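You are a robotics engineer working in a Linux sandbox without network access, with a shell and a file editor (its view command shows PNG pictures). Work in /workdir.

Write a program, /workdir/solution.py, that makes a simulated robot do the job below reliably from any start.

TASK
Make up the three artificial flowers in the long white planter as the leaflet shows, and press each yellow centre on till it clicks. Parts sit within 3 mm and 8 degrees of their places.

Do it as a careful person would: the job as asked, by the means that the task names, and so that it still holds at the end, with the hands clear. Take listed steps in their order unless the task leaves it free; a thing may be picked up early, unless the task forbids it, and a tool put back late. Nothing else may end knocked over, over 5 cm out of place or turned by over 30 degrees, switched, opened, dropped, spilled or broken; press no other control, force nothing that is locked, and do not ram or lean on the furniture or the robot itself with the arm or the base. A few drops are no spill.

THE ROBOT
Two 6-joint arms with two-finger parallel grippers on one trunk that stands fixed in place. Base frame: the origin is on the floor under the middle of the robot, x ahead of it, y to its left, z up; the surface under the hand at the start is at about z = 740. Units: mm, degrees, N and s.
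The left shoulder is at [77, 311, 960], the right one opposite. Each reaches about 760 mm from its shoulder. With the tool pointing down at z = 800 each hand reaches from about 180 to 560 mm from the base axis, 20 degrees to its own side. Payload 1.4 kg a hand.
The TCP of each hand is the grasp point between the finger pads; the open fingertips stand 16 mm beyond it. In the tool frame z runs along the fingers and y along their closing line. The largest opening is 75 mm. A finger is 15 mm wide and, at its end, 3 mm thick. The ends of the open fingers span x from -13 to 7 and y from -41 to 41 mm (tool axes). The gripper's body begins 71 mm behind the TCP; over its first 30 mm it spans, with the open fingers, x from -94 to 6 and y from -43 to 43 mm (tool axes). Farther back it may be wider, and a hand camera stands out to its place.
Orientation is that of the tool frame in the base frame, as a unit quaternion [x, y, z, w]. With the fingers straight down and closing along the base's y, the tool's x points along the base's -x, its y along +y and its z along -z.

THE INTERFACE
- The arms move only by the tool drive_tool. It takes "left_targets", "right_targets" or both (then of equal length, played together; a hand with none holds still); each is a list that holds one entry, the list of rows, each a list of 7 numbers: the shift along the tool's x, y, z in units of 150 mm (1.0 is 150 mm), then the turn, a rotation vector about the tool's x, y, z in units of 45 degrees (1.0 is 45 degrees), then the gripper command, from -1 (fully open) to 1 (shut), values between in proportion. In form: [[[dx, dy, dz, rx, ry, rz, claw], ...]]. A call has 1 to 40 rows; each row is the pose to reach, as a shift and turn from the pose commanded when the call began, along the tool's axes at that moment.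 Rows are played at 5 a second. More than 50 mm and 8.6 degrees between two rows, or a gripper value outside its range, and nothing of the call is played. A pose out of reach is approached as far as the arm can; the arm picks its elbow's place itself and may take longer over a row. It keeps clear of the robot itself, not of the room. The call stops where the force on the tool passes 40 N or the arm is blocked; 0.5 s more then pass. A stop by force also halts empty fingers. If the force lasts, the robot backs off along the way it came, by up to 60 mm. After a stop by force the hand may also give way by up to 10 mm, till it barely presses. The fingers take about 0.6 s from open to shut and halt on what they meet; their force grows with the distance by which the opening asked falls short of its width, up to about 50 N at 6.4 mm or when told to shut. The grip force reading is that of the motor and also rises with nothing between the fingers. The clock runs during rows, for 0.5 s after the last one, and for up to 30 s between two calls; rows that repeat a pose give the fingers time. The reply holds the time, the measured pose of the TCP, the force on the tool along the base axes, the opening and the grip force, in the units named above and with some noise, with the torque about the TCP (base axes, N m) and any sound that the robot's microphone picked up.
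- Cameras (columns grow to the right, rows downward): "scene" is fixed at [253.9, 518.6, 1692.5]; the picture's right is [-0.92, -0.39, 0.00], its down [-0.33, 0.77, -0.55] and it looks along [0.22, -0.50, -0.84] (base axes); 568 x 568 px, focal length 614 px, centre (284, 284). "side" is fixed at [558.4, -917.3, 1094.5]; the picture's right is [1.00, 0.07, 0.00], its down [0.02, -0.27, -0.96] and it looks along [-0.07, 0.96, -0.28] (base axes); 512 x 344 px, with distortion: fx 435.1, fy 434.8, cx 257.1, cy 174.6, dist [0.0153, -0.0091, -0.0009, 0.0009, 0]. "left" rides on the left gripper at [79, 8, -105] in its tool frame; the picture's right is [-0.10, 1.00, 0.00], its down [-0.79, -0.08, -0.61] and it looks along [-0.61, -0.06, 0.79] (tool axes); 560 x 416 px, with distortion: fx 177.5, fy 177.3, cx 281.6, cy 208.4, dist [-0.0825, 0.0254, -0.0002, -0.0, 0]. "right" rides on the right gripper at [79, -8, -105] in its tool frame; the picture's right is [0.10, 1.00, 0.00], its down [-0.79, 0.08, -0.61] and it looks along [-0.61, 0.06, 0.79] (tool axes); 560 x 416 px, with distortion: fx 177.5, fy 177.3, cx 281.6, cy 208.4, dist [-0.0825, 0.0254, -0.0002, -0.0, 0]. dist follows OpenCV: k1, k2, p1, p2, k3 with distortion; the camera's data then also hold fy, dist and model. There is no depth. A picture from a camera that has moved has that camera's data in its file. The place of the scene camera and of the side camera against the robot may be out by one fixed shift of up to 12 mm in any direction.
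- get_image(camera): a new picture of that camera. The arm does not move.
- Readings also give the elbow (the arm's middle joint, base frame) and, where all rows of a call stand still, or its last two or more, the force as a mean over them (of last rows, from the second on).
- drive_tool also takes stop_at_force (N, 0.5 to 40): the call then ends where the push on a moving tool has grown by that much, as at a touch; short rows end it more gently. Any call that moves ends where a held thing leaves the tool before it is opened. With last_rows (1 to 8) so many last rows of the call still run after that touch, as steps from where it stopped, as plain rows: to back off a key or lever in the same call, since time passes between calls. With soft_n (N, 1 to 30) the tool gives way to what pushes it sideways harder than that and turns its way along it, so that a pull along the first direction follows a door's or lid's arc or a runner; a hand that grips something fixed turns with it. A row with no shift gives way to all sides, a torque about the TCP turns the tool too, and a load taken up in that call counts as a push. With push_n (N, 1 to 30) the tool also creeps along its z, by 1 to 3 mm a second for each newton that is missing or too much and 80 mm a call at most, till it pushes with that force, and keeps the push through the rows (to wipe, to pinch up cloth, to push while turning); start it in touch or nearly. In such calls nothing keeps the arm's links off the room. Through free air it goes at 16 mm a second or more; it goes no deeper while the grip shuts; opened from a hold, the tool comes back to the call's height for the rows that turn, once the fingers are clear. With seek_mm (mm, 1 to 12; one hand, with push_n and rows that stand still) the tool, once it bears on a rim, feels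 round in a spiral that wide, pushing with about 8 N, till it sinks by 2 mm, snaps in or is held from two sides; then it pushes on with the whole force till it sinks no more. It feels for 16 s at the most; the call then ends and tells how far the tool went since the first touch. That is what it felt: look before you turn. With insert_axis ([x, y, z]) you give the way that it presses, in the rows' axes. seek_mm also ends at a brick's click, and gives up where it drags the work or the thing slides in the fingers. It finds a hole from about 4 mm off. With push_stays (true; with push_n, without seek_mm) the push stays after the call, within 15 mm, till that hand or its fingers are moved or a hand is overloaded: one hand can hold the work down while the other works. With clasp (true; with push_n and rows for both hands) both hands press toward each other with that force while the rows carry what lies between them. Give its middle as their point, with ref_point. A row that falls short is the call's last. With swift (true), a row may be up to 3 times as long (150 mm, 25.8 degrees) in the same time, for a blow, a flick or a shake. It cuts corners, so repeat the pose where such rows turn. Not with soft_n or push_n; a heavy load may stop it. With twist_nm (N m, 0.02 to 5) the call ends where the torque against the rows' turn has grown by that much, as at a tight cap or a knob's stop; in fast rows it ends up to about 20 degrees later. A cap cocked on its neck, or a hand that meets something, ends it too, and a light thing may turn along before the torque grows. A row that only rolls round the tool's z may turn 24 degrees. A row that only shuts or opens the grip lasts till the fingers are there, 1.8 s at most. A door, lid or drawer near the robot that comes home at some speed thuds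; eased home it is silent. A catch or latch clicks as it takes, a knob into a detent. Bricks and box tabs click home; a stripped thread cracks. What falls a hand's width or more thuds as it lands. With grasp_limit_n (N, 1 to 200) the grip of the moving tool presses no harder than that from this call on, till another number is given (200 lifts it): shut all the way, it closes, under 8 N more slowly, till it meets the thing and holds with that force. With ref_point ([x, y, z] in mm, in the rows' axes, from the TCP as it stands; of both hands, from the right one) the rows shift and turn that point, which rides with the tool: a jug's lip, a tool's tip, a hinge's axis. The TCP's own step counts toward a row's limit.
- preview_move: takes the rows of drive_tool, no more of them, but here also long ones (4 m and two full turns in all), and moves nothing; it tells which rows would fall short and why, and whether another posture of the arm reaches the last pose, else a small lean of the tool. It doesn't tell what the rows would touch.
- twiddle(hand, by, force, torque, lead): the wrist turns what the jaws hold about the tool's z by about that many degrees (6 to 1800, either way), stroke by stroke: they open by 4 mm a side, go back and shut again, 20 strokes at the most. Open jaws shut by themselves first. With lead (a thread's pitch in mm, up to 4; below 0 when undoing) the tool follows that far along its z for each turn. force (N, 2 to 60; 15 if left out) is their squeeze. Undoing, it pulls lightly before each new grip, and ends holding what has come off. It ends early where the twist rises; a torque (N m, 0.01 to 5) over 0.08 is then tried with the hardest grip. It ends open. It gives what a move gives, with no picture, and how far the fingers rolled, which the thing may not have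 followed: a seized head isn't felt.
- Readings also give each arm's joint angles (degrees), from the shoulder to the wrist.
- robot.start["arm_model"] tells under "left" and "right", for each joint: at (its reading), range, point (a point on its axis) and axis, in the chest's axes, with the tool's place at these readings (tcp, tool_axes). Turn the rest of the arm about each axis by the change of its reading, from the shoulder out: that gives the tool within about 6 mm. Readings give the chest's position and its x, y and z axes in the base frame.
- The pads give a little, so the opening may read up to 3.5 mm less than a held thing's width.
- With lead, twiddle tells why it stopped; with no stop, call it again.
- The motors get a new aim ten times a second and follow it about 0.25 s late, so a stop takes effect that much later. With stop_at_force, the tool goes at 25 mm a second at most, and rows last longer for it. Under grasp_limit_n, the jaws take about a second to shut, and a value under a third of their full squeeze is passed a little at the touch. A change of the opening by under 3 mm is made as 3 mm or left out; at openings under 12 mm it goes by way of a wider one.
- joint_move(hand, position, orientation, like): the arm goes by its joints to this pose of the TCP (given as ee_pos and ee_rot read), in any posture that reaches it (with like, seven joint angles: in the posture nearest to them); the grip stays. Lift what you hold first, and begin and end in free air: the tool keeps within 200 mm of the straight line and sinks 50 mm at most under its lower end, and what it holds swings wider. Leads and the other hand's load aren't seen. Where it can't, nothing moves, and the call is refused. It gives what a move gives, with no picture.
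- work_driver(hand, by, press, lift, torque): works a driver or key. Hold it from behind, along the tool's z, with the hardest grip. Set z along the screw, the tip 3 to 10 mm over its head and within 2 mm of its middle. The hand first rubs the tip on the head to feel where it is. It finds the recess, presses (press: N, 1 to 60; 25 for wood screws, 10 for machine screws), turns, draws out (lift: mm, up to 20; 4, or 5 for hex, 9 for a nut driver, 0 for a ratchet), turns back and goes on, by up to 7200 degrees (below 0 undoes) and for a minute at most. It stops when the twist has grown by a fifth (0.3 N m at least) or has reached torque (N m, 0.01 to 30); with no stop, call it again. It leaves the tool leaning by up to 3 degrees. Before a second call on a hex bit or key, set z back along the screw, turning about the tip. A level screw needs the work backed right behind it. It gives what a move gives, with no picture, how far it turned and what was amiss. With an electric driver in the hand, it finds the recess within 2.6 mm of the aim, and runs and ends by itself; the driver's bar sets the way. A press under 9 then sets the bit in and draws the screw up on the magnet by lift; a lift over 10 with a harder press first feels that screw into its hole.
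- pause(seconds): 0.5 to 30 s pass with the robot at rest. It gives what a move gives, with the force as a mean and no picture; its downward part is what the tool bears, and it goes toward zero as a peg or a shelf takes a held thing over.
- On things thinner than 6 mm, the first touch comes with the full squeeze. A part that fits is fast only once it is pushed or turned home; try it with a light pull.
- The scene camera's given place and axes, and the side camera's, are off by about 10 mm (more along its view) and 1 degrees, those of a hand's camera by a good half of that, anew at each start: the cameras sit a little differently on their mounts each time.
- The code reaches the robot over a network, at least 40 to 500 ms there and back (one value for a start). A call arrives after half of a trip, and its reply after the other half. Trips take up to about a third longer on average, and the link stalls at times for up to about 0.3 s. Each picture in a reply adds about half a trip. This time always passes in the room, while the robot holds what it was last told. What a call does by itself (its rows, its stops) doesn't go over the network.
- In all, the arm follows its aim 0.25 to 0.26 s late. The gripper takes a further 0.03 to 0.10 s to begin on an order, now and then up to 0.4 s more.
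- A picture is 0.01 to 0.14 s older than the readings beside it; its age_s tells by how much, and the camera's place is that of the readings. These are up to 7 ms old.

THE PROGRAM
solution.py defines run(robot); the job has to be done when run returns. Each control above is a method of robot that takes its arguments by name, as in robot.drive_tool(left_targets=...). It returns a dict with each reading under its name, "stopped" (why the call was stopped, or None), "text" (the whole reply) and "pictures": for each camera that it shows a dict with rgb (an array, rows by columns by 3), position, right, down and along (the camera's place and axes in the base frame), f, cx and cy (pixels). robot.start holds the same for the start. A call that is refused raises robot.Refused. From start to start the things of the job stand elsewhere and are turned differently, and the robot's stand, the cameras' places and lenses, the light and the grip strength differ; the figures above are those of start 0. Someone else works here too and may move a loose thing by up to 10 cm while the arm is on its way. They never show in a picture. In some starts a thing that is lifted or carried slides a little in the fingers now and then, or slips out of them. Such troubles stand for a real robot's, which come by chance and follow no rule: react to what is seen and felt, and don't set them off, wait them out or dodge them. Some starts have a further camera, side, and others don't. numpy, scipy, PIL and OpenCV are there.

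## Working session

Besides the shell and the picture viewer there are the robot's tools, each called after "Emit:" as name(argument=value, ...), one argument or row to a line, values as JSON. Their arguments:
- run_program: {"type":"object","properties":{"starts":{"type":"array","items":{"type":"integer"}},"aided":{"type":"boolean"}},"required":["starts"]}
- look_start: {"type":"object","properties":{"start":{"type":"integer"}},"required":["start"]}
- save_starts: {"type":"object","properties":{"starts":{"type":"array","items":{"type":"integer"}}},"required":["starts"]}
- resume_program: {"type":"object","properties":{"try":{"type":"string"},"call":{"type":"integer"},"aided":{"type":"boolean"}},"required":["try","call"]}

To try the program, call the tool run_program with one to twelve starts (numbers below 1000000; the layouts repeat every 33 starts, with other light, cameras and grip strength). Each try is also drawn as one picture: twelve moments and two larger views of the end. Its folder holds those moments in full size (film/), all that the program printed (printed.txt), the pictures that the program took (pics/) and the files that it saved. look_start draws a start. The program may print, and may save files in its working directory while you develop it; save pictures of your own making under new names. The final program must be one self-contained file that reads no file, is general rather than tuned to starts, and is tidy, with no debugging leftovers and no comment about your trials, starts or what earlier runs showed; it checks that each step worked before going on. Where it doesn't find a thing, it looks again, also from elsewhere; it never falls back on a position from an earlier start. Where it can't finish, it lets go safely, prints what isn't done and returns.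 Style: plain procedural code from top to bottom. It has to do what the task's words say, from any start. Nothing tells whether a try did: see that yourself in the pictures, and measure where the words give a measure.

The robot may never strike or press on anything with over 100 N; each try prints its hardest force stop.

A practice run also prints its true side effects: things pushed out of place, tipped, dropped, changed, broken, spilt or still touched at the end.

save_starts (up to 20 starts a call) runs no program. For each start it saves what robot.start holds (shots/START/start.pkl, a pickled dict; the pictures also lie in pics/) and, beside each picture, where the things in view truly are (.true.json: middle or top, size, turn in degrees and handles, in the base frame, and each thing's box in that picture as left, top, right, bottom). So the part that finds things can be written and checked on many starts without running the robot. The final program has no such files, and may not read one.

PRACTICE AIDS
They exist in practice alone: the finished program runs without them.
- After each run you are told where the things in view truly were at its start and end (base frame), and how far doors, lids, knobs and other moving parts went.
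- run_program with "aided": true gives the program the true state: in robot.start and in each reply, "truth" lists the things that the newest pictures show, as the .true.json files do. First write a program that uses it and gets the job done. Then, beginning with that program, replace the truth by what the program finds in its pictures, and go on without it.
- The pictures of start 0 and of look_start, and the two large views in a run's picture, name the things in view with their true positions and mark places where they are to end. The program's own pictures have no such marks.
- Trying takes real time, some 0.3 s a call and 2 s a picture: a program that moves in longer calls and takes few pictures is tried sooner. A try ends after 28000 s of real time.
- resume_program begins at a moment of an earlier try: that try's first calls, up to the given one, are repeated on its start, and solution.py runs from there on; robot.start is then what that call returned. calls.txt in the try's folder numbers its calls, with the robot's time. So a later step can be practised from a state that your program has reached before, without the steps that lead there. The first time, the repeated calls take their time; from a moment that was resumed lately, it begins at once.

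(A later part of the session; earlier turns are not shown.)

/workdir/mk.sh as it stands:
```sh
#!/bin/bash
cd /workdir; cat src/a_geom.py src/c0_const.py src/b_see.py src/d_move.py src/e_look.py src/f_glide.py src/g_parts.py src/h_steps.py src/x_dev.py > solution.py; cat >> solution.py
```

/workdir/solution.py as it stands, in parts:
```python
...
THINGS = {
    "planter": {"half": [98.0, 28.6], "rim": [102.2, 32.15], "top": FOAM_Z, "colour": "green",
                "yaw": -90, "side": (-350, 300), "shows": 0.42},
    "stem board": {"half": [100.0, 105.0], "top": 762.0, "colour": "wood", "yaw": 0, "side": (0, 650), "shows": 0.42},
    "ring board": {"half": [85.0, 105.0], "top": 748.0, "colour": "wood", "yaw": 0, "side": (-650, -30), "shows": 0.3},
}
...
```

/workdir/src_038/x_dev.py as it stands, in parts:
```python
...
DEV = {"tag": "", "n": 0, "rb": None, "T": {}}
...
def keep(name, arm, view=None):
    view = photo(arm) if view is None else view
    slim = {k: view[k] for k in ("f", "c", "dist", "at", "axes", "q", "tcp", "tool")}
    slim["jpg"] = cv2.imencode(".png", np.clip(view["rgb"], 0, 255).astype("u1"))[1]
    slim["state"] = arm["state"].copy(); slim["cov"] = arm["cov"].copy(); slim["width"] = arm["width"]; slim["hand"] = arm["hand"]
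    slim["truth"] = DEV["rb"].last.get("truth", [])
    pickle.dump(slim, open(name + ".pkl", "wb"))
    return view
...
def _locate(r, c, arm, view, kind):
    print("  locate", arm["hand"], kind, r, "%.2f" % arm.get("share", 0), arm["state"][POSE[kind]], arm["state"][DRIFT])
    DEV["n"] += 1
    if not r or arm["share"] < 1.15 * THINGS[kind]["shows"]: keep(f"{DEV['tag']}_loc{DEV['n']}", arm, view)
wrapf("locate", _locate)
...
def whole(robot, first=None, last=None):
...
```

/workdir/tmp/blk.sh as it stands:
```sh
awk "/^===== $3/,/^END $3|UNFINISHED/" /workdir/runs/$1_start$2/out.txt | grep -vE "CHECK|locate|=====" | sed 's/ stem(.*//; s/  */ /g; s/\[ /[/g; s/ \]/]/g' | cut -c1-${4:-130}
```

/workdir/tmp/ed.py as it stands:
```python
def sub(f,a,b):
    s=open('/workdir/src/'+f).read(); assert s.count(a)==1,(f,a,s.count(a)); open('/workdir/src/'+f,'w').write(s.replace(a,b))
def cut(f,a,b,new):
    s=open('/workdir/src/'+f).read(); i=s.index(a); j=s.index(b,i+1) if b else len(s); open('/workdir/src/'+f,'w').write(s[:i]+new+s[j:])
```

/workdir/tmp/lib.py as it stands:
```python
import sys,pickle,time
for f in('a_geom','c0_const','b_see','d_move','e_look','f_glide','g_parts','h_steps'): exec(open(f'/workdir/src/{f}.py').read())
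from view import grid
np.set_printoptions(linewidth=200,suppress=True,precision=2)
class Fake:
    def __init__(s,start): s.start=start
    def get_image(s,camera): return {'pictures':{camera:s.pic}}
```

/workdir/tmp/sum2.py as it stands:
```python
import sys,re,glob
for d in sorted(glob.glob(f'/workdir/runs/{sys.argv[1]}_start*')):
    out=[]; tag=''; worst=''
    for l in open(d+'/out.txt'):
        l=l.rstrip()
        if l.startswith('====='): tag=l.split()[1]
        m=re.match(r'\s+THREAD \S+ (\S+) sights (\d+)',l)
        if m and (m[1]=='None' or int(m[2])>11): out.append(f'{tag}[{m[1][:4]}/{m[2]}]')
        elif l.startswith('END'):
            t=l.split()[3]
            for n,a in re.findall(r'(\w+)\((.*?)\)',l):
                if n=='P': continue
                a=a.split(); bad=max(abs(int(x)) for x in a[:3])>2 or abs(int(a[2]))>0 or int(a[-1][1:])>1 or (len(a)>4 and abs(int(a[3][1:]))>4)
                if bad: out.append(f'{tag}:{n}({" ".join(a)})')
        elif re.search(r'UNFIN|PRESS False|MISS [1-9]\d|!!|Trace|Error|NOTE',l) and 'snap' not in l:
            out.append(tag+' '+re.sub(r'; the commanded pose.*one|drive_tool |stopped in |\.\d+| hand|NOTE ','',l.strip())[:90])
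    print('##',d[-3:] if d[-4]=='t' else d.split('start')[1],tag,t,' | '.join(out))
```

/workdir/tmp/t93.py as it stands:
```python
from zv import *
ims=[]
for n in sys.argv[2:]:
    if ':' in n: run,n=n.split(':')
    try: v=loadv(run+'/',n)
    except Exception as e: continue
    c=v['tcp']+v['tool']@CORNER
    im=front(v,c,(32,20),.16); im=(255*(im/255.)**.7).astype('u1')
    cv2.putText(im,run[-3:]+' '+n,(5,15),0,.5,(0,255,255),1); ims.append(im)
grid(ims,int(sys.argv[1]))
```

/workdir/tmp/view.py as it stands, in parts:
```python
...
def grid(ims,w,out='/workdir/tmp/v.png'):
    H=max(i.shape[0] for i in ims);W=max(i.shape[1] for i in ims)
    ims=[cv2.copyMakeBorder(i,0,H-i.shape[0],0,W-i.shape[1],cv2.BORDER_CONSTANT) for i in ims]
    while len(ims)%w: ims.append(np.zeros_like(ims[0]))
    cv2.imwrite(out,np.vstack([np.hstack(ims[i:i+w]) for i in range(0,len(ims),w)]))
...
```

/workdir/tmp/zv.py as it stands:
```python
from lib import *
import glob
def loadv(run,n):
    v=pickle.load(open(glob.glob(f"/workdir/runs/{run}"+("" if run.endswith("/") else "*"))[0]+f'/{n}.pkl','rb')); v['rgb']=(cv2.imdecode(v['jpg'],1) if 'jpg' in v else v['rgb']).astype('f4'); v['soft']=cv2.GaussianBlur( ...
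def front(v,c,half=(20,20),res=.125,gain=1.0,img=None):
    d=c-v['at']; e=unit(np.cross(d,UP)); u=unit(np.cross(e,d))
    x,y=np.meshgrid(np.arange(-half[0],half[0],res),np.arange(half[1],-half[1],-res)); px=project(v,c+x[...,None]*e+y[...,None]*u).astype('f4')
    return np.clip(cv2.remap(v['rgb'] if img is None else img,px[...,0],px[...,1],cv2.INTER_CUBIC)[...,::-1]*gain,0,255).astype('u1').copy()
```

```bash
cd /workdir/tmp; python - <<'E'
from ed import *
sub('x_dev.py','''    if not r or arm["share"] < 1.15 * THINGS[kind]["shows"]: keep(f"{DEV['tag']}_loc{DEV['n']}", arm, view)''','''    keep(f"{DEV['tag']}_loc{DEV['n']}_{kind[0]}{int(r)}", arm, view)''')
E
cd ..; df -h /workdir | tail -1; du -sh runs; ./mk.sh <<'E'
def run(robot): whole(robot)
E
python -m py_compile solution.py
```

```text
/dev/vda        252G  9.2G   72G  12% /
7.0G	runs
```

Emit:
run_program(
  starts=[136,160,155,153,146,157,158,162,163,164],
  aided=true,
)

```text
start 136: the program ran to its end; ended at 1046 s after 750 calls; force stops 0; side effects: none; picture: runs/039_start136/film.png
truly, at the start (base frame, mm): flower planter middle [531.0, -31.0, 770.0], turned -93.0 degrees; flower stem middle [611.0, 378.0, 819.0], turned 94.0 degrees; leaf collar middle [541.0, 373.0, 772.0], turned 4.0 degrees; large petal ring middle [585.0, -309.0, 756.0], turned 90.0 degrees; small petal ring middle [500.0, -380.0, 757.0], turned 90.0 degrees; flower stem middle [616.0, 308.0, 819.0], turned 94.0 degrees; leaf collar middle [546.0, 303.0, 772.0], turned 4.0 degrees; large petal ring middle [585.0, -379.0, 756.0], turned 90.0 degrees; small petal ring middle [500.0, -240.0, 757.0], turned 90.0 degrees; flower stem middle [621.0, 238.0, 819.0], turned 94.0 degrees; leaf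 collar middle [551.0, 233.0, 772.0], turned 4.0 degrees; large petal ring middle [585.0, -239.0, 756.0], turned 90.0 degrees; small petal ring middle [500.0, -310.0, 757.0], turned 90.0 degrees; flower centre middle [473.0, 368.0, 770.0], turned 94.0 degrees; flower centre middle [478.0, 299.0, 770.0], turned 94.0 degrees; flower centre middle [483.0, 229.0, 770.0], turned 94.0 degrees
truly, at the end (base frame, mm): flower planter middle [531.0, -31.0, 770.0], turned -93.0 degrees; flower stem middle [534.0, 39.0, 829.0], turned 54.0 degrees; leaf collar middle [535.0, 38.0, 839.0], turned -1.0 degrees; large petal ring middle [534.0, 40.0, 887.0], turned 112.0 degrees; small petal ring middle [527.0, -101.0, 897.0], turned 145.0 degrees; flower stem middle [531.0, -31.0, 849.0], turned 57.0 degrees; leaf collar middle [531.0, -31.0, 859.0], turned -56.0 degrees; large petal ring middle [530.0, -30.0, 907.0], turned 112.0 degrees; small petal ring middle [530.0, -31.0, 917.0], turned 86.0 degrees; flower stem middle [527.0, -101.0, 829.0], turned 57.0 degrees; leaf collar middle [527.0, -101.0, 839.0], turned -3.0 degrees; large petal ring middle [526.0, -101.0, 887.0], turned 113.0 degrees; small petal ring middle [534.0, 39.0, 897.0], turned 146.0 degrees; flower centre middle [534.0, 39.0, 906.0], turned 58.0 degrees; flower centre middle [531.0, -31.0, 926.0], turned 55.0 degrees; flower centre middle [527.0, -101.0, 906.0], turned 49.0 degrees

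start 160: the program ran to its end; ended at 592 s after 349 calls; force stops 0; side effects: none; picture: runs/039_start160/film.png
truly, at the start (base frame, mm): flower planter middle [555.0, -44.0, 770.0], turned -79.0 degrees; flower stem middle [634.0, 362.0, 819.0], turned 99.0 degrees; leaf collar middle [565.0, 350.0, 772.0], turned 9.0 degrees; large petal ring middle [573.0, -320.0, 756.0], turned 96.0 degrees; small petal ring middle [496.0, -399.0, 757.0], turned 96.0 degrees; flower stem middle [645.0, 293.0, 819.0], turned 99.0 degrees; leaf collar middle [576.0, 281.0, 772.0], turned 9.0 degrees; large petal ring middle [580.0, -389.0, 756.0], turned 96.0 degrees; small petal ring middle [482.0, -259.0, 757.0], turned 96.0 degrees; flower stem middle [656.0, 224.0, 819.0], turned 99.0 degrees; leaf collar middle [587.0, 212.0, 772.0], turned 9.0 degrees; large petal ring middle [566.0, -250.0, 756.0], turned 96.0 degrees; small petal ring middle [489.0, -329.0, 757.0], turned 96.0 degrees; flower centre middle [498.0, 339.0, 770.0], turned 99.0 degrees; flower centre middle [509.0, 270.0, 770.0], turned 99.0 degrees; flower centre middle [520.0, 201.0, 770.0], turned 99.0 degrees
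truly, at the end (base frame, mm): flower planter middle [555.0, -44.0, 770.0], turned -79.0 degrees; flower stem middle [542.0, 24.0, 829.0], turned 65.0 degrees; leaf collar middle [542.0, 25.0, 839.0], turned 10.0 degrees; large petal ring middle [579.0, -327.0, 756.0], turned 93.0 degrees; small petal ring middle [498.0, -402.0, 757.0], turned 93.0 degrees; flower stem middle [555.0, -44.0, 849.0], turned 64.0 degrees; leaf collar middle [554.0, -44.0, 859.0], turned -44.0 degrees; large petal ring middle [583.0, -397.0, 756.0], turned 94.0 degrees; small petal ring middle [490.0, -262.0, 757.0], turned 93.0 degrees; flower stem middle [568.0, -113.0, 829.0], turned 65.0 degrees; leaf collar middle [568.0, -113.0, 839.0], turned 11.0 degrees; large petal ring middle [629.0, -200.0, 748.0], turned -61.0 degrees; small petal ring middle [494.0, -332.0, 757.0], turned 94.0 degrees; flower centre middle [497.0, 340.0, 770.0], turned 99.0 degrees; flower centre middle [508.0, 271.0, 770.0], turned 99.0 degrees; flower centre middle [520.0, 202.0, 770.0], turned 99.0 degrees

start 155: the program ran to its end; ended at 1049 s after 741 calls; force stops 0; side effects: none; picture: runs/039_start155/film.png
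truly, at the start (base frame, mm): flower planter middle [522.0, -36.0, 770.0], turned -92.0 degrees; flower stem middle [599.0, 347.0, 819.0], turned 100.0 degrees; leaf collar middle [530.0, 335.0, 772.0], turned 10.0 degrees; large petal ring middle [583.0, -318.0, 756.0], turned 89.0 degrees; small petal ring middle [496.0, -387.0, 757.0], turned 89.0 degrees; flower stem middle [610.0, 278.0, 819.0], turned 100.0 degrees; leaf collar middle [541.0, 266.0, 772.0], turned 10.0 degrees; large petal ring middle [581.0, -388.0, 756.0], turned 89.0 degrees; small petal ring middle [499.0, -247.0, 757.0], turned 89.0 degrees; flower stem middle [622.0, 209.0, 819.0], turned 100.0 degrees; leaf collar middle [553.0, 197.0, 772.0], turned 10.0 degrees; large petal ring middle [584.0, -248.0, 756.0], turned 89.0 degrees; small petal ring middle [498.0, -317.0, 757.0], turned 89.0 degrees; flower centre middle [463.0, 324.0, 770.0], turned 100.0 degrees; flower centre middle [474.0, 255.0, 770.0], turned 100.0 degrees; flower centre middle [486.0, 186.0, 770.0], turned 100.0 degrees
truly, at the end (base frame, mm): flower planter middle [523.0, -37.0, 770.0], turned -92.0 degrees; flower stem middle [525.0, 33.0, 829.0], turned 65.0 degrees; leaf collar middle [525.0, 33.0, 839.0], turned 1.0 degrees; large petal ring middle [524.0, 34.0, 887.0], turned 113.0 degrees; small petal ring middle [520.0, -107.0, 897.0], turned 148.0 degrees; flower stem middle [522.0, -37.0, 849.0], turned 66.0 degrees; leaf collar middle [522.0, -37.0, 859.0], turned -56.0 degrees; large petal ring middle [521.0, -36.0, 907.0], turned 114.0 degrees; small petal ring middle [522.0, -37.0, 917.0], turned 88.0 degrees; flower stem middle [520.0, -107.0, 829.0], turned 59.0 degrees; leaf collar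 middle [520.0, -106.0, 839.0], turned 1.0 degrees; large petal ring middle [520.0, -106.0, 887.0], turned 114.0 degrees; small petal ring middle [524.0, 33.0, 897.0], turned 148.0 degrees; flower centre middle [525.0, 33.0, 906.0], turned 59.0 degrees; flower centre middle [522.0, -37.0, 926.0], turned 55.0 degrees; flower centre middle [520.0, -107.0, 906.0], turned 49.0 degrees

start 153: the program ran to its end; ended at 966 s after 741 calls; force stops 0; side effects: none; picture: runs/039_start153/film.png
truly, at the start (base frame, mm): flower planter middle [523.0, -65.0, 770.0], turned -88.0 degrees; flower stem middle [614.0, 359.0, 819.0], turned 95.0 degrees; leaf collar middle [545.0, 352.0, 772.0], turned 5.0 degrees; large petal ring middle [585.0, -309.0, 756.0], turned 90.0 degrees; small petal ring middle [500.0, -380.0, 757.0], turned 90.0 degrees; flower stem middle [620.0, 289.0, 819.0], turned 95.0 degrees; leaf collar middle [551.0, 283.0, 772.0], turned 5.0 degrees; large petal ring middle [585.0, -379.0, 756.0], turned 90.0 degrees; small petal ring middle [500.0, -240.0, 757.0], turned 90.0 degrees; flower stem middle [626.0, 219.0, 819.0], turned 95.0 degrees; leaf collar middle [557.0, 213.0, 772.0], turned 5.0 degrees; large petal ring middle [585.0, -239.0, 756.0], turned 90.0 degrees; small petal ring middle [500.0, -310.0, 757.0], turned 90.0 degrees; flower centre middle [477.0, 347.0, 770.0], turned 95.0 degrees; flower centre middle [483.0, 277.0, 770.0], turned 95.0 degrees; flower centre middle [489.0, 207.0, 770.0], turned 95.0 degrees
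truly, at the end (base frame, mm): flower planter middle [523.0, -65.0, 770.0], turned -88.0 degrees; flower stem middle [521.0, 5.0, 829.0], turned 57.0 degrees; leaf collar middle [520.0, 5.0, 839.0], turned 3.0 degrees; large petal ring middle [520.0, 5.0, 887.0], turned 118.0 degrees; small petal ring middle [525.0, -136.0, 897.0], turned 152.0 degrees; flower stem middle [523.0, -65.0, 849.0], turned 60.0 degrees; leaf collar middle [523.0, -65.0, 859.0], turned -53.0 degrees; large petal ring middle [523.0, -64.0, 907.0], turned 116.0 degrees; small petal ring middle [523.0, -65.0, 917.0], turned 90.0 degrees; flower stem middle [525.0, -135.0, 829.0], turned 60.0 degrees; leaf collar middle [525.0, -135.0, 839.0], turned 3.0 degrees; large petal ring middle [525.0, -135.0, 887.0], turned 116.0 degrees; small petal ring middle [520.0, 5.0, 897.0], turned 153.0 degrees; flower centre middle [520.0, 5.0, 906.0], turned 57.0 degrees; flower centre middle [482.0, 281.0, 771.0], turned 118.0 degrees; flower centre middle [525.0, -135.0, 906.0], turned 48.0 degrees

start 146: the program ran to its end; ended at 976 s after 706 calls; force stops 0; side effects: none; picture: runs/039_start146/film.png
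truly, at the start (base frame, mm): flower planter middle [544.0, -54.0, 770.0], turned -91.0 degrees; flower stem middle [661.0, 371.0, 819.0], turned 80.0 degrees; leaf collar middle [592.0, 383.0, 772.0], turned -10.0 degrees; large petal ring middle [557.0, -324.0, 756.0], turned 111.0 degrees; small petal ring middle [503.0, -421.0, 757.0], turned 111.0 degrees; flower stem middle [649.0, 302.0, 819.0], turned 80.0 degrees; leaf collar middle [580.0, 314.0, 772.0], turned -10.0 degrees; large petal ring middle [582.0, -389.0, 756.0], turned 111.0 degrees; small petal ring middle [453.0, -290.0, 757.0], turned 111.0 degrees; flower stem middle [636.0, 233.0, 819.0], turned 80.0 degrees; leaf collar middle [567.0, 245.0, 772.0], turned -10.0 degrees; large petal ring middle [532.0, -259.0, 756.0], turned 111.0 degrees; small petal ring middle [478.0, -355.0, 757.0], turned 111.0 degrees; flower centre middle [525.0, 395.0, 770.0], turned 80.0 degrees; flower centre middle [513.0, 326.0, 770.0], turned 80.0 degrees; flower centre middle [501.0, 258.0, 770.0], turned 80.0 degrees
truly, at the end (base frame, mm): flower planter middle [544.0, -54.0, 770.0], turned -91.0 degrees; flower stem middle [544.0, 16.0, 829.0], turned 41.0 degrees; leaf collar middle [544.0, 15.0, 839.0], turned 0.0 degrees; large petal ring middle [543.0, 16.0, 887.0], turned 167.0 degrees; small petal ring middle [543.0, -124.0, 897.0], turned 159.0 degrees; flower stem middle [545.0, -56.0, 850.0], turned 41.0 degrees; leaf collar middle [546.0, -57.0, 859.0], turned -54.0 degrees; large petal ring middle [546.0, -58.0, 907.0], turned 166.0 degrees; small petal ring middle [547.0, -58.0, 917.0], turned -171.0 degrees; flower stem middle [543.0, -124.0, 829.0], turned 45.0 degrees; leaf collar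 middle [543.0, -124.0, 839.0], turned 1.0 degrees; large petal ring middle [542.0, -124.0, 887.0], turned 168.0 degrees; small petal ring middle [544.0, 16.0, 897.0], turned 148.0 degrees; flower centre middle [544.0, 16.0, 906.0], turned 57.0 degrees; flower centre middle [547.0, -58.0, 926.0], turned 53.0 degrees; flower centre middle [543.0, -124.0, 906.0], turned 49.0 degrees

start 157: the program ran to its end; ended at 1028 s after 704 calls; force stops 0; side effects: none; picture: runs/039_start157/film.png
truly, at the start (base frame, mm): flower planter middle [545.0, -41.0, 770.0], turned -91.0 degrees; flower stem middle [634.0, 330.0, 819.0], turned 69.0 degrees; leaf collar middle [568.0, 355.0, 772.0], turned -21.0 degrees; large petal ring middle [585.0, -309.0, 756.0], turned 90.0 degrees; small petal ring middle [500.0, -380.0, 757.0], turned 90.0 degrees; flower stem middle [608.0, 265.0, 819.0], turned 69.0 degrees; leaf collar middle [543.0, 290.0, 772.0], turned -21.0 degrees; large petal ring middle [585.0, -379.0, 756.0], turned 90.0 degrees; small petal ring middle [500.0, -240.0, 757.0], turned 90.0 degrees; flower stem middle [583.0, 200.0, 819.0], turned 69.0 degrees; leaf collar middle [518.0, 225.0, 772.0], turned -21.0 degrees; large petal ring middle [585.0, -239.0, 756.0], turned 90.0 degrees; small petal ring middle [500.0, -310.0, 757.0], turned 90.0 degrees; flower centre middle [505.0, 380.0, 770.0], turned 69.0 degrees; flower centre middle [480.0, 315.0, 770.0], turned 69.0 degrees; flower centre middle [454.0, 250.0, 770.0], turned 69.0 degrees
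truly, at the end (base frame, mm): flower planter middle [545.0, -41.0, 770.0], turned -91.0 degrees; flower stem middle [546.0, 29.0, 829.0], turned 36.0 degrees; leaf collar middle [547.0, 29.0, 839.0], turned -1.0 degrees; large petal ring middle [546.0, 29.0, 887.0], turned 115.0 degrees; small petal ring middle [544.0, -111.0, 897.0], turned 149.0 degrees; flower stem middle [545.0, -41.0, 849.0], turned 38.0 degrees; leaf collar middle [545.0, -41.0, 859.0], turned -56.0 degrees; large petal ring middle [544.0, -41.0, 907.0], turned 115.0 degrees; small petal ring middle [545.0, -41.0, 917.0], turned 89.0 degrees; flower stem middle [544.0, -111.0, 829.0], turned 35.0 degrees; leaf collar middle [544.0, -111.0, 839.0], turned 0.0 degrees; large petal ring middle [544.0, -110.0, 887.0], turned 116.0 degrees; small petal ring middle [546.0, 28.0, 897.0], turned 147.0 degrees; flower centre middle [546.0, 29.0, 906.0], turned 60.0 degrees; flower centre middle [545.0, -41.0, 926.0], turned 56.0 degrees; flower centre middle [544.0, -111.0, 906.0], turned 50.0 degrees

start 158: the program ran to its end; ended at 1063 s after 691 calls; force stops 0; side effects: none; picture: runs/039_start158/film.png
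truly, at the start (base frame, mm): flower planter middle [536.0, -49.0, 770.0], turned -89.0 degrees; flower stem middle [665.0, 352.0, 819.0], turned 66.0 degrees; leaf collar middle [601.0, 381.0, 772.0], turned -24.0 degrees; large petal ring middle [568.0, -322.0, 756.0], turned 98.0 degrees; small petal ring middle [493.0, -404.0, 757.0], turned 98.0 degrees; flower stem middle [637.0, 288.0, 819.0], turned 66.0 degrees; leaf collar middle [573.0, 317.0, 772.0], turned -24.0 degrees; large petal ring middle [577.0, -392.0, 756.0], turned 98.0 degrees; small petal ring middle [475.0, -265.0, 757.0], turned 98.0 degrees; flower stem middle [608.0, 224.0, 819.0], turned 66.0 degrees; leaf collar middle [544.0, 253.0, 772.0], turned -24.0 degrees; large petal ring middle [559.0, -253.0, 756.0], turned 98.0 degrees; small petal ring middle [484.0, -334.0, 757.0], turned 98.0 degrees; flower centre middle [539.0, 409.0, 770.0], turned 66.0 degrees; flower centre middle [511.0, 345.0, 770.0], turned 66.0 degrees; flower centre middle [482.0, 281.0, 770.0], turned 66.0 degrees
truly, at the end (base frame, mm): flower planter middle [536.0, -49.0, 770.0], turned -89.0 degrees; flower stem middle [535.0, 21.0, 829.0], turned 31.0 degrees; leaf collar middle [534.0, 22.0, 839.0], turned 1.0 degrees; large petal ring middle [534.0, 22.0, 887.0], turned 116.0 degrees; small petal ring middle [536.0, -118.0, 897.0], turned 150.0 degrees; flower stem middle [535.0, -49.0, 849.0], turned 33.0 degrees; leaf collar middle [535.0, -49.0, 859.0], turned -54.0 degrees; large petal ring middle [534.0, -49.0, 907.0], turned 168.0 degrees; small petal ring middle [535.0, -49.0, 917.0], turned 150.0 degrees; flower stem middle [536.0, -118.0, 829.0], turned 32.0 degrees; leaf collar middle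 [536.0, -118.0, 839.0], turned 1.0 degrees; large petal ring middle [536.0, -118.0, 887.0], turned 116.0 degrees; small petal ring middle [534.0, 21.0, 897.0], turned 150.0 degrees; flower centre middle [535.0, 21.0, 906.0], turned 60.0 degrees; flower centre middle [535.0, -49.0, 926.0], turned 55.0 degrees; flower centre middle [536.0, -118.0, 906.0], turned 49.0 degrees

start 162: the program ran to its end; ended at 975 s after 678 calls; force stops 0; side effects: none; picture: runs/039_start162/film.png
truly, at the start (base frame, mm): flower planter middle [541.0, -40.0, 770.0], turned -102.0 degrees; flower stem middle [632.0, 373.0, 819.0], turned 97.0 degrees; leaf collar middle [563.0, 364.0, 772.0], turned 7.0 degrees; large petal ring middle [573.0, -324.0, 756.0], turned 103.0 degrees; small petal ring middle [507.0, -412.0, 757.0], turned 103.0 degrees; flower stem middle [641.0, 304.0, 819.0], turned 97.0 degrees; leaf collar middle [572.0, 295.0, 772.0], turned 7.0 degrees; large petal ring middle [589.0, -392.0, 756.0], turned 103.0 degrees; small petal ring middle [475.0, -276.0, 757.0], turned 103.0 degrees; flower stem middle [650.0, 234.0, 819.0], turned 97.0 degrees; leaf collar middle [580.0, 225.0, 772.0], turned 7.0 degrees; large petal ring middle [558.0, -255.0, 756.0], turned 103.0 degrees; small petal ring middle [491.0, -344.0, 757.0], turned 103.0 degrees; flower centre middle [495.0, 356.0, 770.0], turned 97.0 degrees; flower centre middle [504.0, 287.0, 770.0], turned 97.0 degrees; flower centre middle [513.0, 217.0, 770.0], turned 97.0 degrees
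truly, at the end (base frame, mm): flower planter middle [541.0, -40.0, 770.0], turned -102.0 degrees; flower stem middle [555.0, 28.0, 829.0], turned 62.0 degrees; leaf collar middle [555.0, 28.0, 839.0], turned -10.0 degrees; large petal ring middle [554.0, 28.0, 887.0], turned 156.0 degrees; small petal ring middle [526.0, -109.0, 897.0], turned 136.0 degrees; flower stem middle [540.0, -40.0, 849.0], turned 63.0 degrees; leaf collar middle [540.0, -40.0, 859.0], turned -67.0 degrees; large petal ring middle [539.0, -40.0, 907.0], turned 155.0 degrees; small petal ring middle [540.0, -40.0, 917.0], turned 137.0 degrees; flower stem middle [526.0, -109.0, 829.0], turned 63.0 degrees; leaf collar middle [526.0, -109.0, 839.0], turned -9.0 degrees; large petal ring middle [525.0, -108.0, 887.0], turned 103.0 degrees; small petal ring middle [555.0, 28.0, 897.0], turned 137.0 degrees; flower centre middle [555.0, 28.0, 906.0], turned 61.0 degrees; flower centre middle [540.0, -40.0, 926.0], turned 55.0 degrees; flower centre middle [526.0, -109.0, 906.0], turned 49.0 degrees

start 163: the program ran to its end; ended at 1028 s after 792 calls; force stops 0; side effects: none; picture: runs/039_start163/film.png
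truly, at the start (base frame, mm): flower planter middle [555.0, -40.0, 770.0], turned -110.0 degrees; flower stem middle [620.0, 396.0, 819.0], turned 97.0 degrees; leaf collar middle [551.0, 387.0, 772.0], turned 7.0 degrees; large petal ring middle [562.0, -324.0, 756.0], turned 96.0 degrees; small petal ring middle [485.0, -404.0, 757.0], turned 96.0 degrees; flower stem middle [629.0, 326.0, 819.0], turned 97.0 degrees; leaf collar middle [559.0, 318.0, 772.0], turned 7.0 degrees; large petal ring middle [569.0, -394.0, 756.0], turned 96.0 degrees; small petal ring middle [470.0, -265.0, 757.0], turned 96.0 degrees; flower stem middle [637.0, 257.0, 819.0], turned 97.0 degrees; leaf collar middle [568.0, 248.0, 772.0], turned 7.0 degrees; large petal ring middle [554.0, -255.0, 756.0], turned 96.0 degrees; small petal ring middle [477.0, -334.0, 757.0], turned 96.0 degrees; flower centre middle [483.0, 379.0, 770.0], turned 97.0 degrees; flower centre middle [492.0, 310.0, 770.0], turned 97.0 degrees; flower centre middle [500.0, 240.0, 770.0], turned 97.0 degrees
truly, at the end (base frame, mm): flower planter middle [555.0, -40.0, 770.0], turned -110.0 degrees; flower stem middle [579.0, 26.0, 829.0], turned 60.0 degrees; leaf collar middle [579.0, 26.0, 839.0], turned -20.0 degrees; large petal ring middle [579.0, 26.0, 887.0], turned 95.0 degrees; small petal ring middle [530.0, -106.0, 897.0], turned 129.0 degrees; flower stem middle [555.0, -39.0, 849.0], turned 62.0 degrees; leaf collar middle [555.0, -39.0, 859.0], turned -75.0 degrees; large petal ring middle [554.0, -39.0, 907.0], turned 146.0 degrees; small petal ring middle [554.0, -39.0, 917.0], turned 129.0 degrees; flower stem middle [530.0, -106.0, 829.0], turned 65.0 degrees; leaf collar middle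 [530.0, -106.0, 839.0], turned -17.0 degrees; large petal ring middle [530.0, -105.0, 887.0], turned 94.0 degrees; small petal ring middle [579.0, 26.0, 897.0], turned 129.0 degrees; flower centre middle [579.0, 26.0, 906.0], turned 63.0 degrees; flower centre middle [555.0, -39.0, 926.0], turned 57.0 degrees; flower centre middle [530.0, -106.0, 906.0], turned 50.0 degrees

start 164: the program ran to its end; ended at 1346 s after 799 calls; force stops 0; side effects: none; picture: runs/039_start164/film.png
truly, at the start (base frame, mm): flower planter middle [552.0, -54.0, 770.0], turned -94.0 degrees; flower stem middle [629.0, 372.0, 819.0], turned 80.0 degrees; leaf collar middle [560.0, 384.0, 772.0], turned -10.0 degrees; large petal ring middle [585.0, -309.0, 756.0], turned 90.0 degrees; small petal ring middle [500.0, -380.0, 757.0], turned 90.0 degrees; flower stem middle [618.0, 303.0, 819.0], turned 80.0 degrees; leaf collar middle [549.0, 315.0, 772.0], turned -10.0 degrees; large petal ring middle [585.0, -379.0, 756.0], turned 90.0 degrees; small petal ring middle [500.0, -240.0, 757.0], turned 90.0 degrees; flower stem middle [606.0, 234.0, 819.0], turned 80.0 degrees; leaf collar middle [537.0, 246.0, 772.0], turned -10.0 degrees; large petal ring middle [585.0, -239.0, 756.0], turned 90.0 degrees; small petal ring middle [500.0, -310.0, 757.0], turned 90.0 degrees; flower centre middle [493.0, 396.0, 770.0], turned 80.0 degrees; flower centre middle [482.0, 327.0, 770.0], turned 80.0 degrees; flower centre middle [470.0, 258.0, 770.0], turned 80.0 degrees
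truly, at the end (base frame, mm): flower planter middle [552.0, -54.0, 770.0], turned -94.0 degrees; flower stem middle [557.0, 16.0, 829.0], turned 46.0 degrees; leaf collar middle [557.0, 16.0, 839.0], turned -4.0 degrees; large petal ring middle [557.0, 16.0, 887.0], turned 112.0 degrees; small petal ring middle [547.0, -124.0, 897.0], turned 145.0 degrees; flower stem middle [552.0, -54.0, 849.0], turned 44.0 degrees; leaf collar middle [552.0, -54.0, 859.0], turned -59.0 degrees; large petal ring middle [552.0, -53.0, 907.0], turned 112.0 degrees; small petal ring middle [553.0, -54.0, 917.0], turned 85.0 degrees; flower stem middle [547.0, -124.0, 829.0], turned 49.0 degrees; leaf collar middle [547.0, -123.0, 839.0], turned -3.0 degrees; large petal ring middle [547.0, -123.0, 887.0], turned 111.0 degrees; small petal ring middle [557.0, 15.0, 897.0], turned 145.0 degrees; flower centre middle [557.0, 16.0, 906.0], turned 60.0 degrees; flower centre middle [552.0, -54.0, 926.0], turned 55.0 degrees; flower centre middle [547.0, -124.0, 906.0], turned 49.0 degrees
```

```bash
cd /workdir; python tmp/sum2.py 039; bash tmp/blk.sh 039 160 L0 150 | head -50
```

```text
## 136 Y1 1039.9 Y2 grasp failed Y2
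## 146 Y1 969.6 s0 shift s0 left planter 21 | Y0:sm(-1 0 0 y10 t0) | Y1:st(1 -2 1 t2) | Y1:co(2 -3 0 y2 t2) | Y1:la(2 -4 0 y0 t2) | Y1:sm(3 -4 0 y-20 t2) | Y1:ce(3 -4 0 t2)
## 153 Y1 823.1 Y1 grasp failed Y1 | Y1 grasp failed Y1 | Y1 grasp failed Y1 | Y1 grasp failed Y1 | Y1 UNFINISHED Y1 a centre can't be taken from its peg
## 155 Y1 1043.1 s0 shift s0 left planter 23 | Y1 grasp failed Y1
## 157 Y1 1021.9 
## 158 Y1 1056.2 
## 160 L0 453.4 s0 shift s0 left planter 22 | L0 grasp failed L0 | L0 grasp failed L0 | L0 grasp failed L0 | L0 grasp failed L0 | L0 UNFINISHED L0 a large ring can't be taken from its peg
## 162 Y1 969.3 s0 shift s0 left planter 20
## 163 Y1 1022.8 L0 shift L0 right ring board 54 | L0 shift L0 right ring board 52 | S1[9.23/12] | Y1[5.93/12]
## 164 Y1 1338.1 C0 grasp failed C0
 LEVEL [-1.7 -0.7 -0.3] [0. 0. 0.] match 0.0
 claw 0 0.0 (566 -250 756 y96 t0)
 claw 66 65.6 (579 -325 756 y94 t0)
 lift 30.0 [2.1 0.1 31.1] w 65.6 (579 -325 756 y94 t0)
 NOTE grasp failed L0
 LEVEL [0.3 -0.5 -0.5] [0. 0. 0.] match 0.0
 claw 0 2.7 (579 -325 756 y94 t0)
 claw 66 66.2 (579 -325 756 y93 t0)
 lift 30.0 [0.8 -0.3 30.1] w 66.2 (579 -325 756 y93 t0)
 NOTE grasp failed L0
 LEVEL [-0.9 -1.1 0.4] [0. 0. 0.] match 0.0
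 claw 0 0.0 (579 -325 756 y93 t0)
 claw 66 66.4 (579 -327 756 y93 t0)
 lift 30.0 [1.2 -0. 30.5] w 66.4 (579 -327 756 y93 t0)
 NOTE grasp failed L0
 LEVEL [2.1 -0.2 2.7] [0. 0. 0.] match 0.0
 LEVEL [-0.8 -0.1 -1.4] [0. 0. 0.] match 0.0
 LEVEL [-0.7 0. -0.] [0. 0. 0.] match 0.0
 claw 0 2.7 (579 -327 756 y93 t0)
 claw 66 65.6 (579 -327 756 y93 t0)
 lift 30.0 [2. -0.2 30.8] w 65.6 (579 -327 756 y93 t0)
 NOTE grasp failed L0
UNFINISHED L0 a large ring can't be taken from its peg
```

```bash
cd /workdir; bash tmp/blk.sh 039 153 Y1 150 | head -50; grep -E "^END" runs/039_start146/out.txt | tail -8
```

```text
 LEVEL [0.9 1.1 1.] [-0.1 -1.9 -0.5] match 4.7
 LEVEL [-1.3 1. -1.2] [-0.1 -2.1 -0.2] match 4.6
 LEVEL [-1.6 2.6 -0.9] [-0.1 -2.9 -0.5] match 4.6
 LEVEL [2. -0.3 1.7] [-0.1 -2.2 -0.2] match 4.5
 claw 0 0.0 (482 278 770 y95 t0)
 claw 30 29.9 (483 275 771 y105 t6)
 lift 30.0 [3.6 0.3 33.5] w 29.9 (483 275 771 y105 t6)
 NOTE grasp failed Y1
 LEVEL [2.8 2.7 2.4] [-0.1 -3.9 0.] match 4.3
 LEVEL [-2.9 4.2 -3.1] [-0.2 -5.5 0.] match 4.0
 LEVEL [0.1 2.2 2.7] [-0.1 -5.7 -0.2] match 4.4
 LEVEL [0. 0.5 -1.8] [0. -5.7 0.] match 4.5
 claw 0 11.1 (483 275 771 y105 t6)
 lift 25.0 [-12.5 -0.2 9.4] w 10.9 (471 274 779 y109 t3)
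 claw 30 29.8 (484 275 771 y111 t2)
 lift 30.0 [3.9 0.1 33.3] w 29.8 (484 276 771 y120 t2)
 NOTE grasp failed Y1
 LEVEL [-1.4 2.9 -0.4] [-0.2 -4.6 0.2] match 4.0
 LEVEL [2. 3.3 0.5] [-0.2 -5.2 0.2] match 4.5
 LEVEL [0.1 0.8 0.2] [-0.1 -4.2 0.5] match 4.4
 claw 0 10.7 (484 276 771 y120 t2)
 lift 25.0 [-12. 0.7 10.1] w 10.9 (472 276 780 y120 t3)
 claw 30 29.8 (482 278 771 y120 t2)
 lift 30.0 [3. -0.2 33.2] w 29.8 (482 278 771 y120 t1)
 NOTE grasp failed Y1
 LEVEL [-0.4 3.7 -0.1] [-0.2 -3.6 0.5] match 3.9
 LEVEL [3.6 1.1 2.9] [-0.1 -4.8 0.2] match 4.2
 LEVEL [-2.8 1.3 -3.1] [-0.1 -3.9 0.8] match 4.4
 LEVEL [-1.1 0.8 -1.] [-0.1 -4.2 0.5] match 4.4
 claw 0 10.7 (482 278 771 y120 t1)
 lift 25.0 [-12.7 1.7 10.7] w 10.9 (469 280 780 y118 t3)
 claw 30 29.8 (482 281 771 y118 t1)
 lift 30.0 [3.9 -0.9 33.9] w 29.8 (482 281 771 y118 t0)
 NOTE grasp failed Y1
UNFINISHED Y1 a centre can't be taken from its peg
END L2 t 504.1 st(0 0 0 t0) co(-1 0 0 y1 t0) la(-1 0 0 y1 t0) P(544 -54 y-91)
END L1 t 567.6 st(-1 0 0 t0) co(-1 0 0 y1 t0) la(-2 0 0 y0 t0) P(544 -54 y-91)
END S0 t 630.5 st(0 0 0 t0) co(0 0 0 y1 t0) la(-1 0 0 y1 t0) sm(0 0 0 y-1 t0) P(544 -54 y-91)
END S2 t 686.4 st(0 0 0 t0) co(-1 0 0 y1 t0) la(-1 0 0 y1 t0) sm(-1 0 0 y-1 t0) P(544 -54 y-91)
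END S1 t 746.3 st(-1 0 0 t0) co(-1 0 0 y1 t0) la(-2 0 0 y0 t0) sm(-1 0 0 y0 t0) P(544 -54 y-91)
END Y0 t 823.6 st(0 0 0 t0) co(0 0 0 y2 t0) la(-1 0 0 y2 t0) sm(-1 0 0 y10 t0) ce(0 0 0 t0) P(544 -54 y-91)
END Y2 t 890.6 st(-1 0 0 t0) co(-1 -1 0 y1 t0) la(-2 0 0 y1 t1) sm(-2 0 0 y-1 t1) ce(-1 0 0 t0) P(544 -54 y-91)
END Y1 t 969.6 st(1 -2 1 t2) co(2 -3 0 y2 t2) la(2 -4 0 y0 t2) sm(3 -4 0 y-20 t2) ce(3 -4 0 t2) P(544 -54 y-91)
```

```bash
cd /workdir; for t in Y0 Y2 Y1; do bash tmp/blk.sh 039 146 $t 150 | grep -vE "^ [2-9] miss|CONFIRM"; done; awk "/^===== L0/,/grasp failed/" runs/039_start160/out.txt | head -12| cut -c1-200; cd tmp;  python t93.py 4 039_start146:Y0_v Y0_p Y2_v Y2_p Y1_v Y1_p  039_start157:Y0_v Y0_p 039_start158:Y0_v Y0_p 039_start162:Y1_v Y1_p
```

```text
 LEVEL [5.1 3.5 1.8] [-0.3 -3.3 1.2] match 2.9
 LEVEL [-2.4 -0.4 -2.7] [-0.2 -2.4 2.] match 2.9
 LEVEL [-0.7 0.4 -0.1] [-0.1 -1.8 1.5] match 2.9
 claw 0 10.9 (500 258 770 y80 t0)
 lift 25.0 [1.9 0.4 25.4] w 10.9 (502 259 796 y80 t0)
 1 miss [-8.7 5.3] h 16.5 twist [2.1 2.7 -0.2] stems 0.87 0.93 match [1.92 2.34] neck 1.8 1.25 side 2.4 -2.2 (552 -130 931 y48 t3)
 aligned 5.977392738716162
 dip 16.0 [-1. 0.2 -14.2] (543 -124 907 y48 t2)
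 THREAD Y0 8.219739720498296 sights 5
 !! 585 drive_tool None snap
 PRESS True (540 -127 906 y49 t3)
 claw 15 14.9 (540 -127 906 y49 t3)
 lift 25.0 [0.4 0.2 20.7] w 14.9 (543 -124 906 y49 t0)
END Y0 t 823.6 st(0 0 0 t0) co(0 0 0 y2 t0) la(-1 0 0 y2 t0) sm(-1 0 0 y10 t0) ce(0 0 0 t0) P(544 -54 y-91)
 LEVEL [0.1 1.1 -1.7] [-0.1 -1. 1.8] match 3.0
 LEVEL [0.1 1.4 -0.8] [-0.1 -1.1 1.8] match 2.9
 claw 0 10.9 (525 396 770 y80 t0)
 lift 25.0 [0.7 1. 24.6] w 10.9 (526 397 795 y79 t2)
 1 miss [-4.9 1.7] h 15.6 twist [1.3 2.8 -0.2] stems 0.88 0.93 match [2.61 2.11] neck 1.5 1.54 side 2.1 -4.1 (551 14 930 y57 t3)
 aligned 9.754960683598142
 dip 19.8 [-1.2 -0. -17.8] (545 16 907 y57 t3)
 THREAD Y2 8.083095024509475 sights 6
 !! 639 drive_tool None snap
 PRESS True (546 15 907 y57 t3)
 claw 15 14.7 (546 15 907 y57 t3)
 lift 25.0 [2.7 -1.8 23.5] w 14.7 (544 16 906 y57 t0)
END Y2 t 890.6 st(-1 0 0 t0) co(-1 -1 0 y1 t0) la(-2 0 0 y1 t1) sm(-2 0 0 y-1 t1) ce(-1 0 0 t0) P(544 -54 y-91)
 LEVEL [-1.2 0.5 -2.7] [-0.1 -0.9 1.8] match 3.1
 LEVEL [1.2 2.7 3.6] [-0.1 -1.4 1.2] match 2.7
 LEVEL [1.6 -1.3 -2.2] [-0. -0.7 1.8] match 2.8
 LEVEL [-3.6 -1.2 -6.2] [-0.1 -1.5 2.] match 2.8
 claw 0 11.1 (512 327 770 y80 t0)
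 lift 25.0 [3. 0.2 26.] w 11.1 (515 327 797 y80 t2)
 1 miss [-11.6 7.1] h 18.7 twist [1.5 2.3 0.2] stems 0.66 0.97 match [1.82 1.64] neck 2.9 1.09 side 2.5 -6.1 (555 -62 952 y54 t3)
 2 NOT SEEN stems 0.93 0.97 match [0.23 0.49] neck 2.9 1.00 (544 -53 931 y54 t1)
 dip -6.0 [-0.2 -0.9 6.] (544 -54 937 y54 t1)
 aligned 4.2155940952098945
 dip 14.2 [-0.8 -0.4 -10.6] (544 -54 927 y54 t1)
 THREAD Y1 6.350631491105901 sights 3
 !! 695 drive_tool None snap
 PRESS True (548 -58 928 y54 t2)
 claw 15 14.9 (548 -58 928 y54 t2)
 lift 25.0 [1.6 -0.5 20.7] w 14.9 (547 -58 926 y53 t2)
END Y1 t 969.6 st(1 -2 1 t2) co(2 -3 0 y2 t2) la(2 -4 0 y0 t2) sm(3 -4 0 y-20 t2) ce(3 -4 0 t2) P(544 -54 y-91)
===== L0 call 292 t 453.4
CHECKPOINT L0 call 292 t 453.4
  locate left planter True 0.90 [554.  -44.8 -78.1] [-0.1 -0.1  0.   0.1  0.2 -0.2]
  locate right ring board True 0.43 [ 539.2 -330.6    5.7] [ 0.   0.1  0.3  0.5 -0.1  0.2]
  locate right ring board True 0.45 [ 542.3 -330.1    5.8] [-0.1  0.2  0.2  0.1 -0.2  0.3]
  LEVEL [-1.7 -0.7 -0.3] [0. 0. 0.] match 0.0
  claw 0 0.0 (566 -250 756 y96 t0) stem(568 -113 829 y65 t0) -> (579 -325 756 y94 t0) stem(568 -113 829 y65 t0)
  claw 66 65.6 (579 -325 756 y94 t0) stem(568 -113 829 y65 t0) -> (579 -325 756 y94 t0) stem(568 -113 829 y65 t0)
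  lift 30.0 [ 2.1  0.1 31.1] w 65.6 (579 -325 756 y94 t0) stem(568 -113 829 y65 t0)
  NOTE grasp failed L0
```

View /workdir/tmp/v.png

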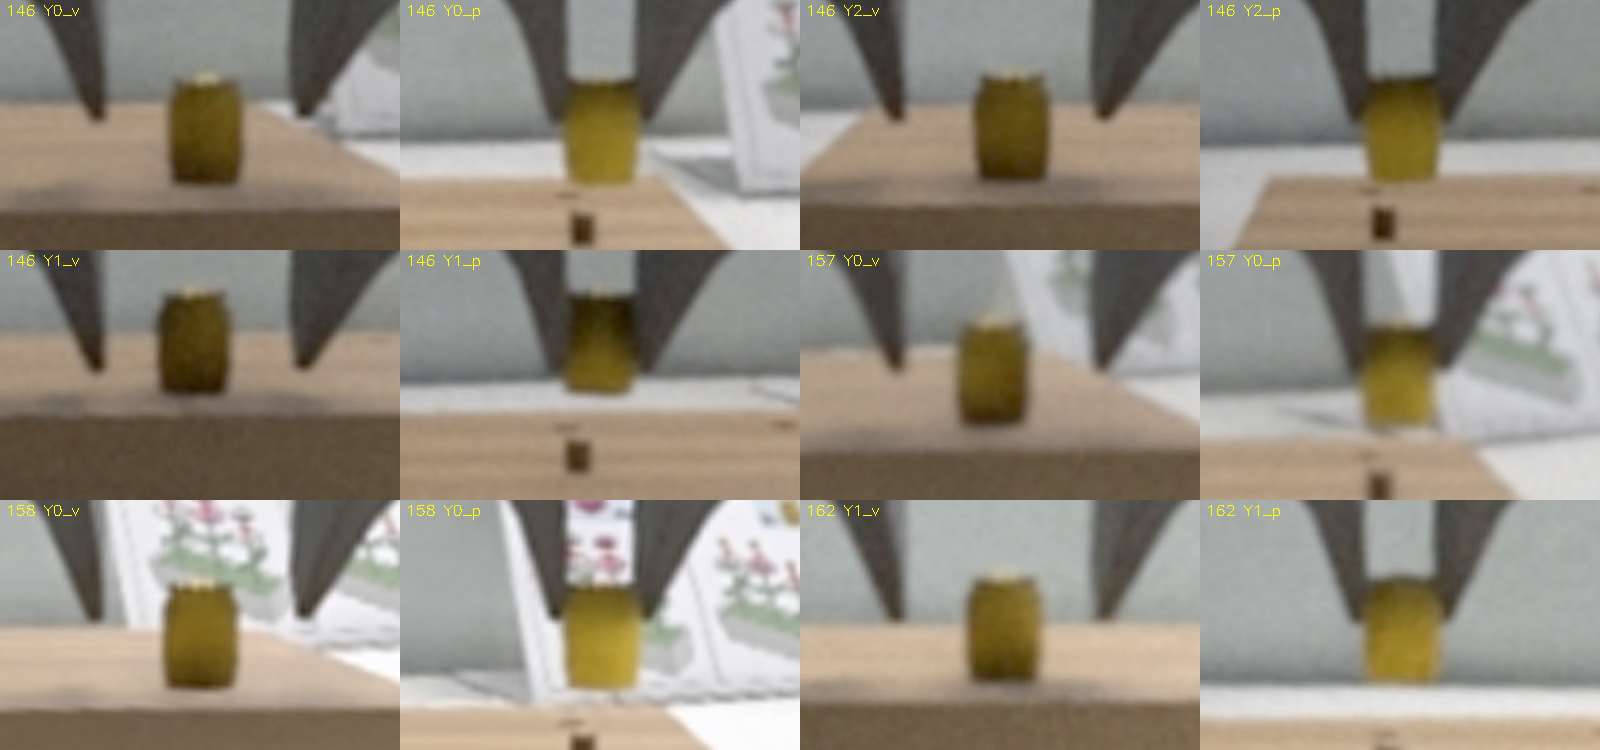

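```bash
cd /workdir; sed -n '296,312p' runs/039_start160/calls.txt; ls runs/039_start160/pics | grep png | awk -F_ '$1>335 && $1<365' | tr '\n' ' '; ls runs/039_start160 | grep L0_; cd tmp; python - <<'E'
from zv import *
import glob
P=sorted(glob.glob('/workdir/runs/039_start160/pics/*right.png'))
print(P[-16:])
P=P[-14:-8]
ims=[(255*(cv2.imread(p)/255.)**.75).astype('u1')[::-1,::-1].copy() for p in P]
grid(ims,3)
E
```

```text
296 468.4 s drive_tool
297 469.5 s joint_move
298 473.0 s drive_tool
299 473.4 s get_image
300 477.5 s drive_tool
301 477.9 s get_image
302 481.2 s drive_tool
303 483.3 s drive_tool
304 483.8 s get_image
305 488.3 s drive_tool
306 489.8 s drive_tool
307 491.6 s drive_tool
308 493.6 s drive_tool
309 498.8 s drive_tool
310 499.2 s get_image
311 503.4 s drive_tool
312 503.7 s get_image
336_left.png 340_right.png 342_right.png 346_right.png 352_right.png 354_right.png 358_right.png 364_right.png L0_fa.pkl
L0_fw.pkl
L0_loc27_p1.pkl
L0_loc28_r1.pkl
L0_loc29_r1.pkl
L0_loc30_r1.pkl
L0_loc31_r1.pkl
L0_loc32_r1.pkl
L0_loc33_r1.pkl
L0_loc34_r1.pkl
L0_loc35_r1.pkl
L0_v.pkl
['/workdir/runs/039_start160/pics/322_right.png', '/workdir/runs/039_start160/pics/330_right.png', '/workdir/runs/039_start160/pics/332_right.png', '/workdir/runs/039_start160/pics/340_right.png', '/workdir/runs/039_start160/pics/342_right.png', '/workdir/runs/039_start160/pics/346_right.png', '/workdir/runs/039_start160/pics/352_right.png', '/workdir/runs/039_start160/pics/354_right.png', '/workdir/runs/039_start160/pics/358_right.png', '/workdir/runs/039_start160/pics/364_right.png', '/workdir/runs/039_start160/pics/366_right.png', '/workdir/runs/039_start160/pics/369_right.png', '/workdir/runs/039_start160/pics/376_right.png', '/workdir/runs/039_start160/pics/378_right.png', '/workdir/runs/039_start160/pics/386_right.png',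 '/workdir/runs/039_start160/pics/391_right.png']
```

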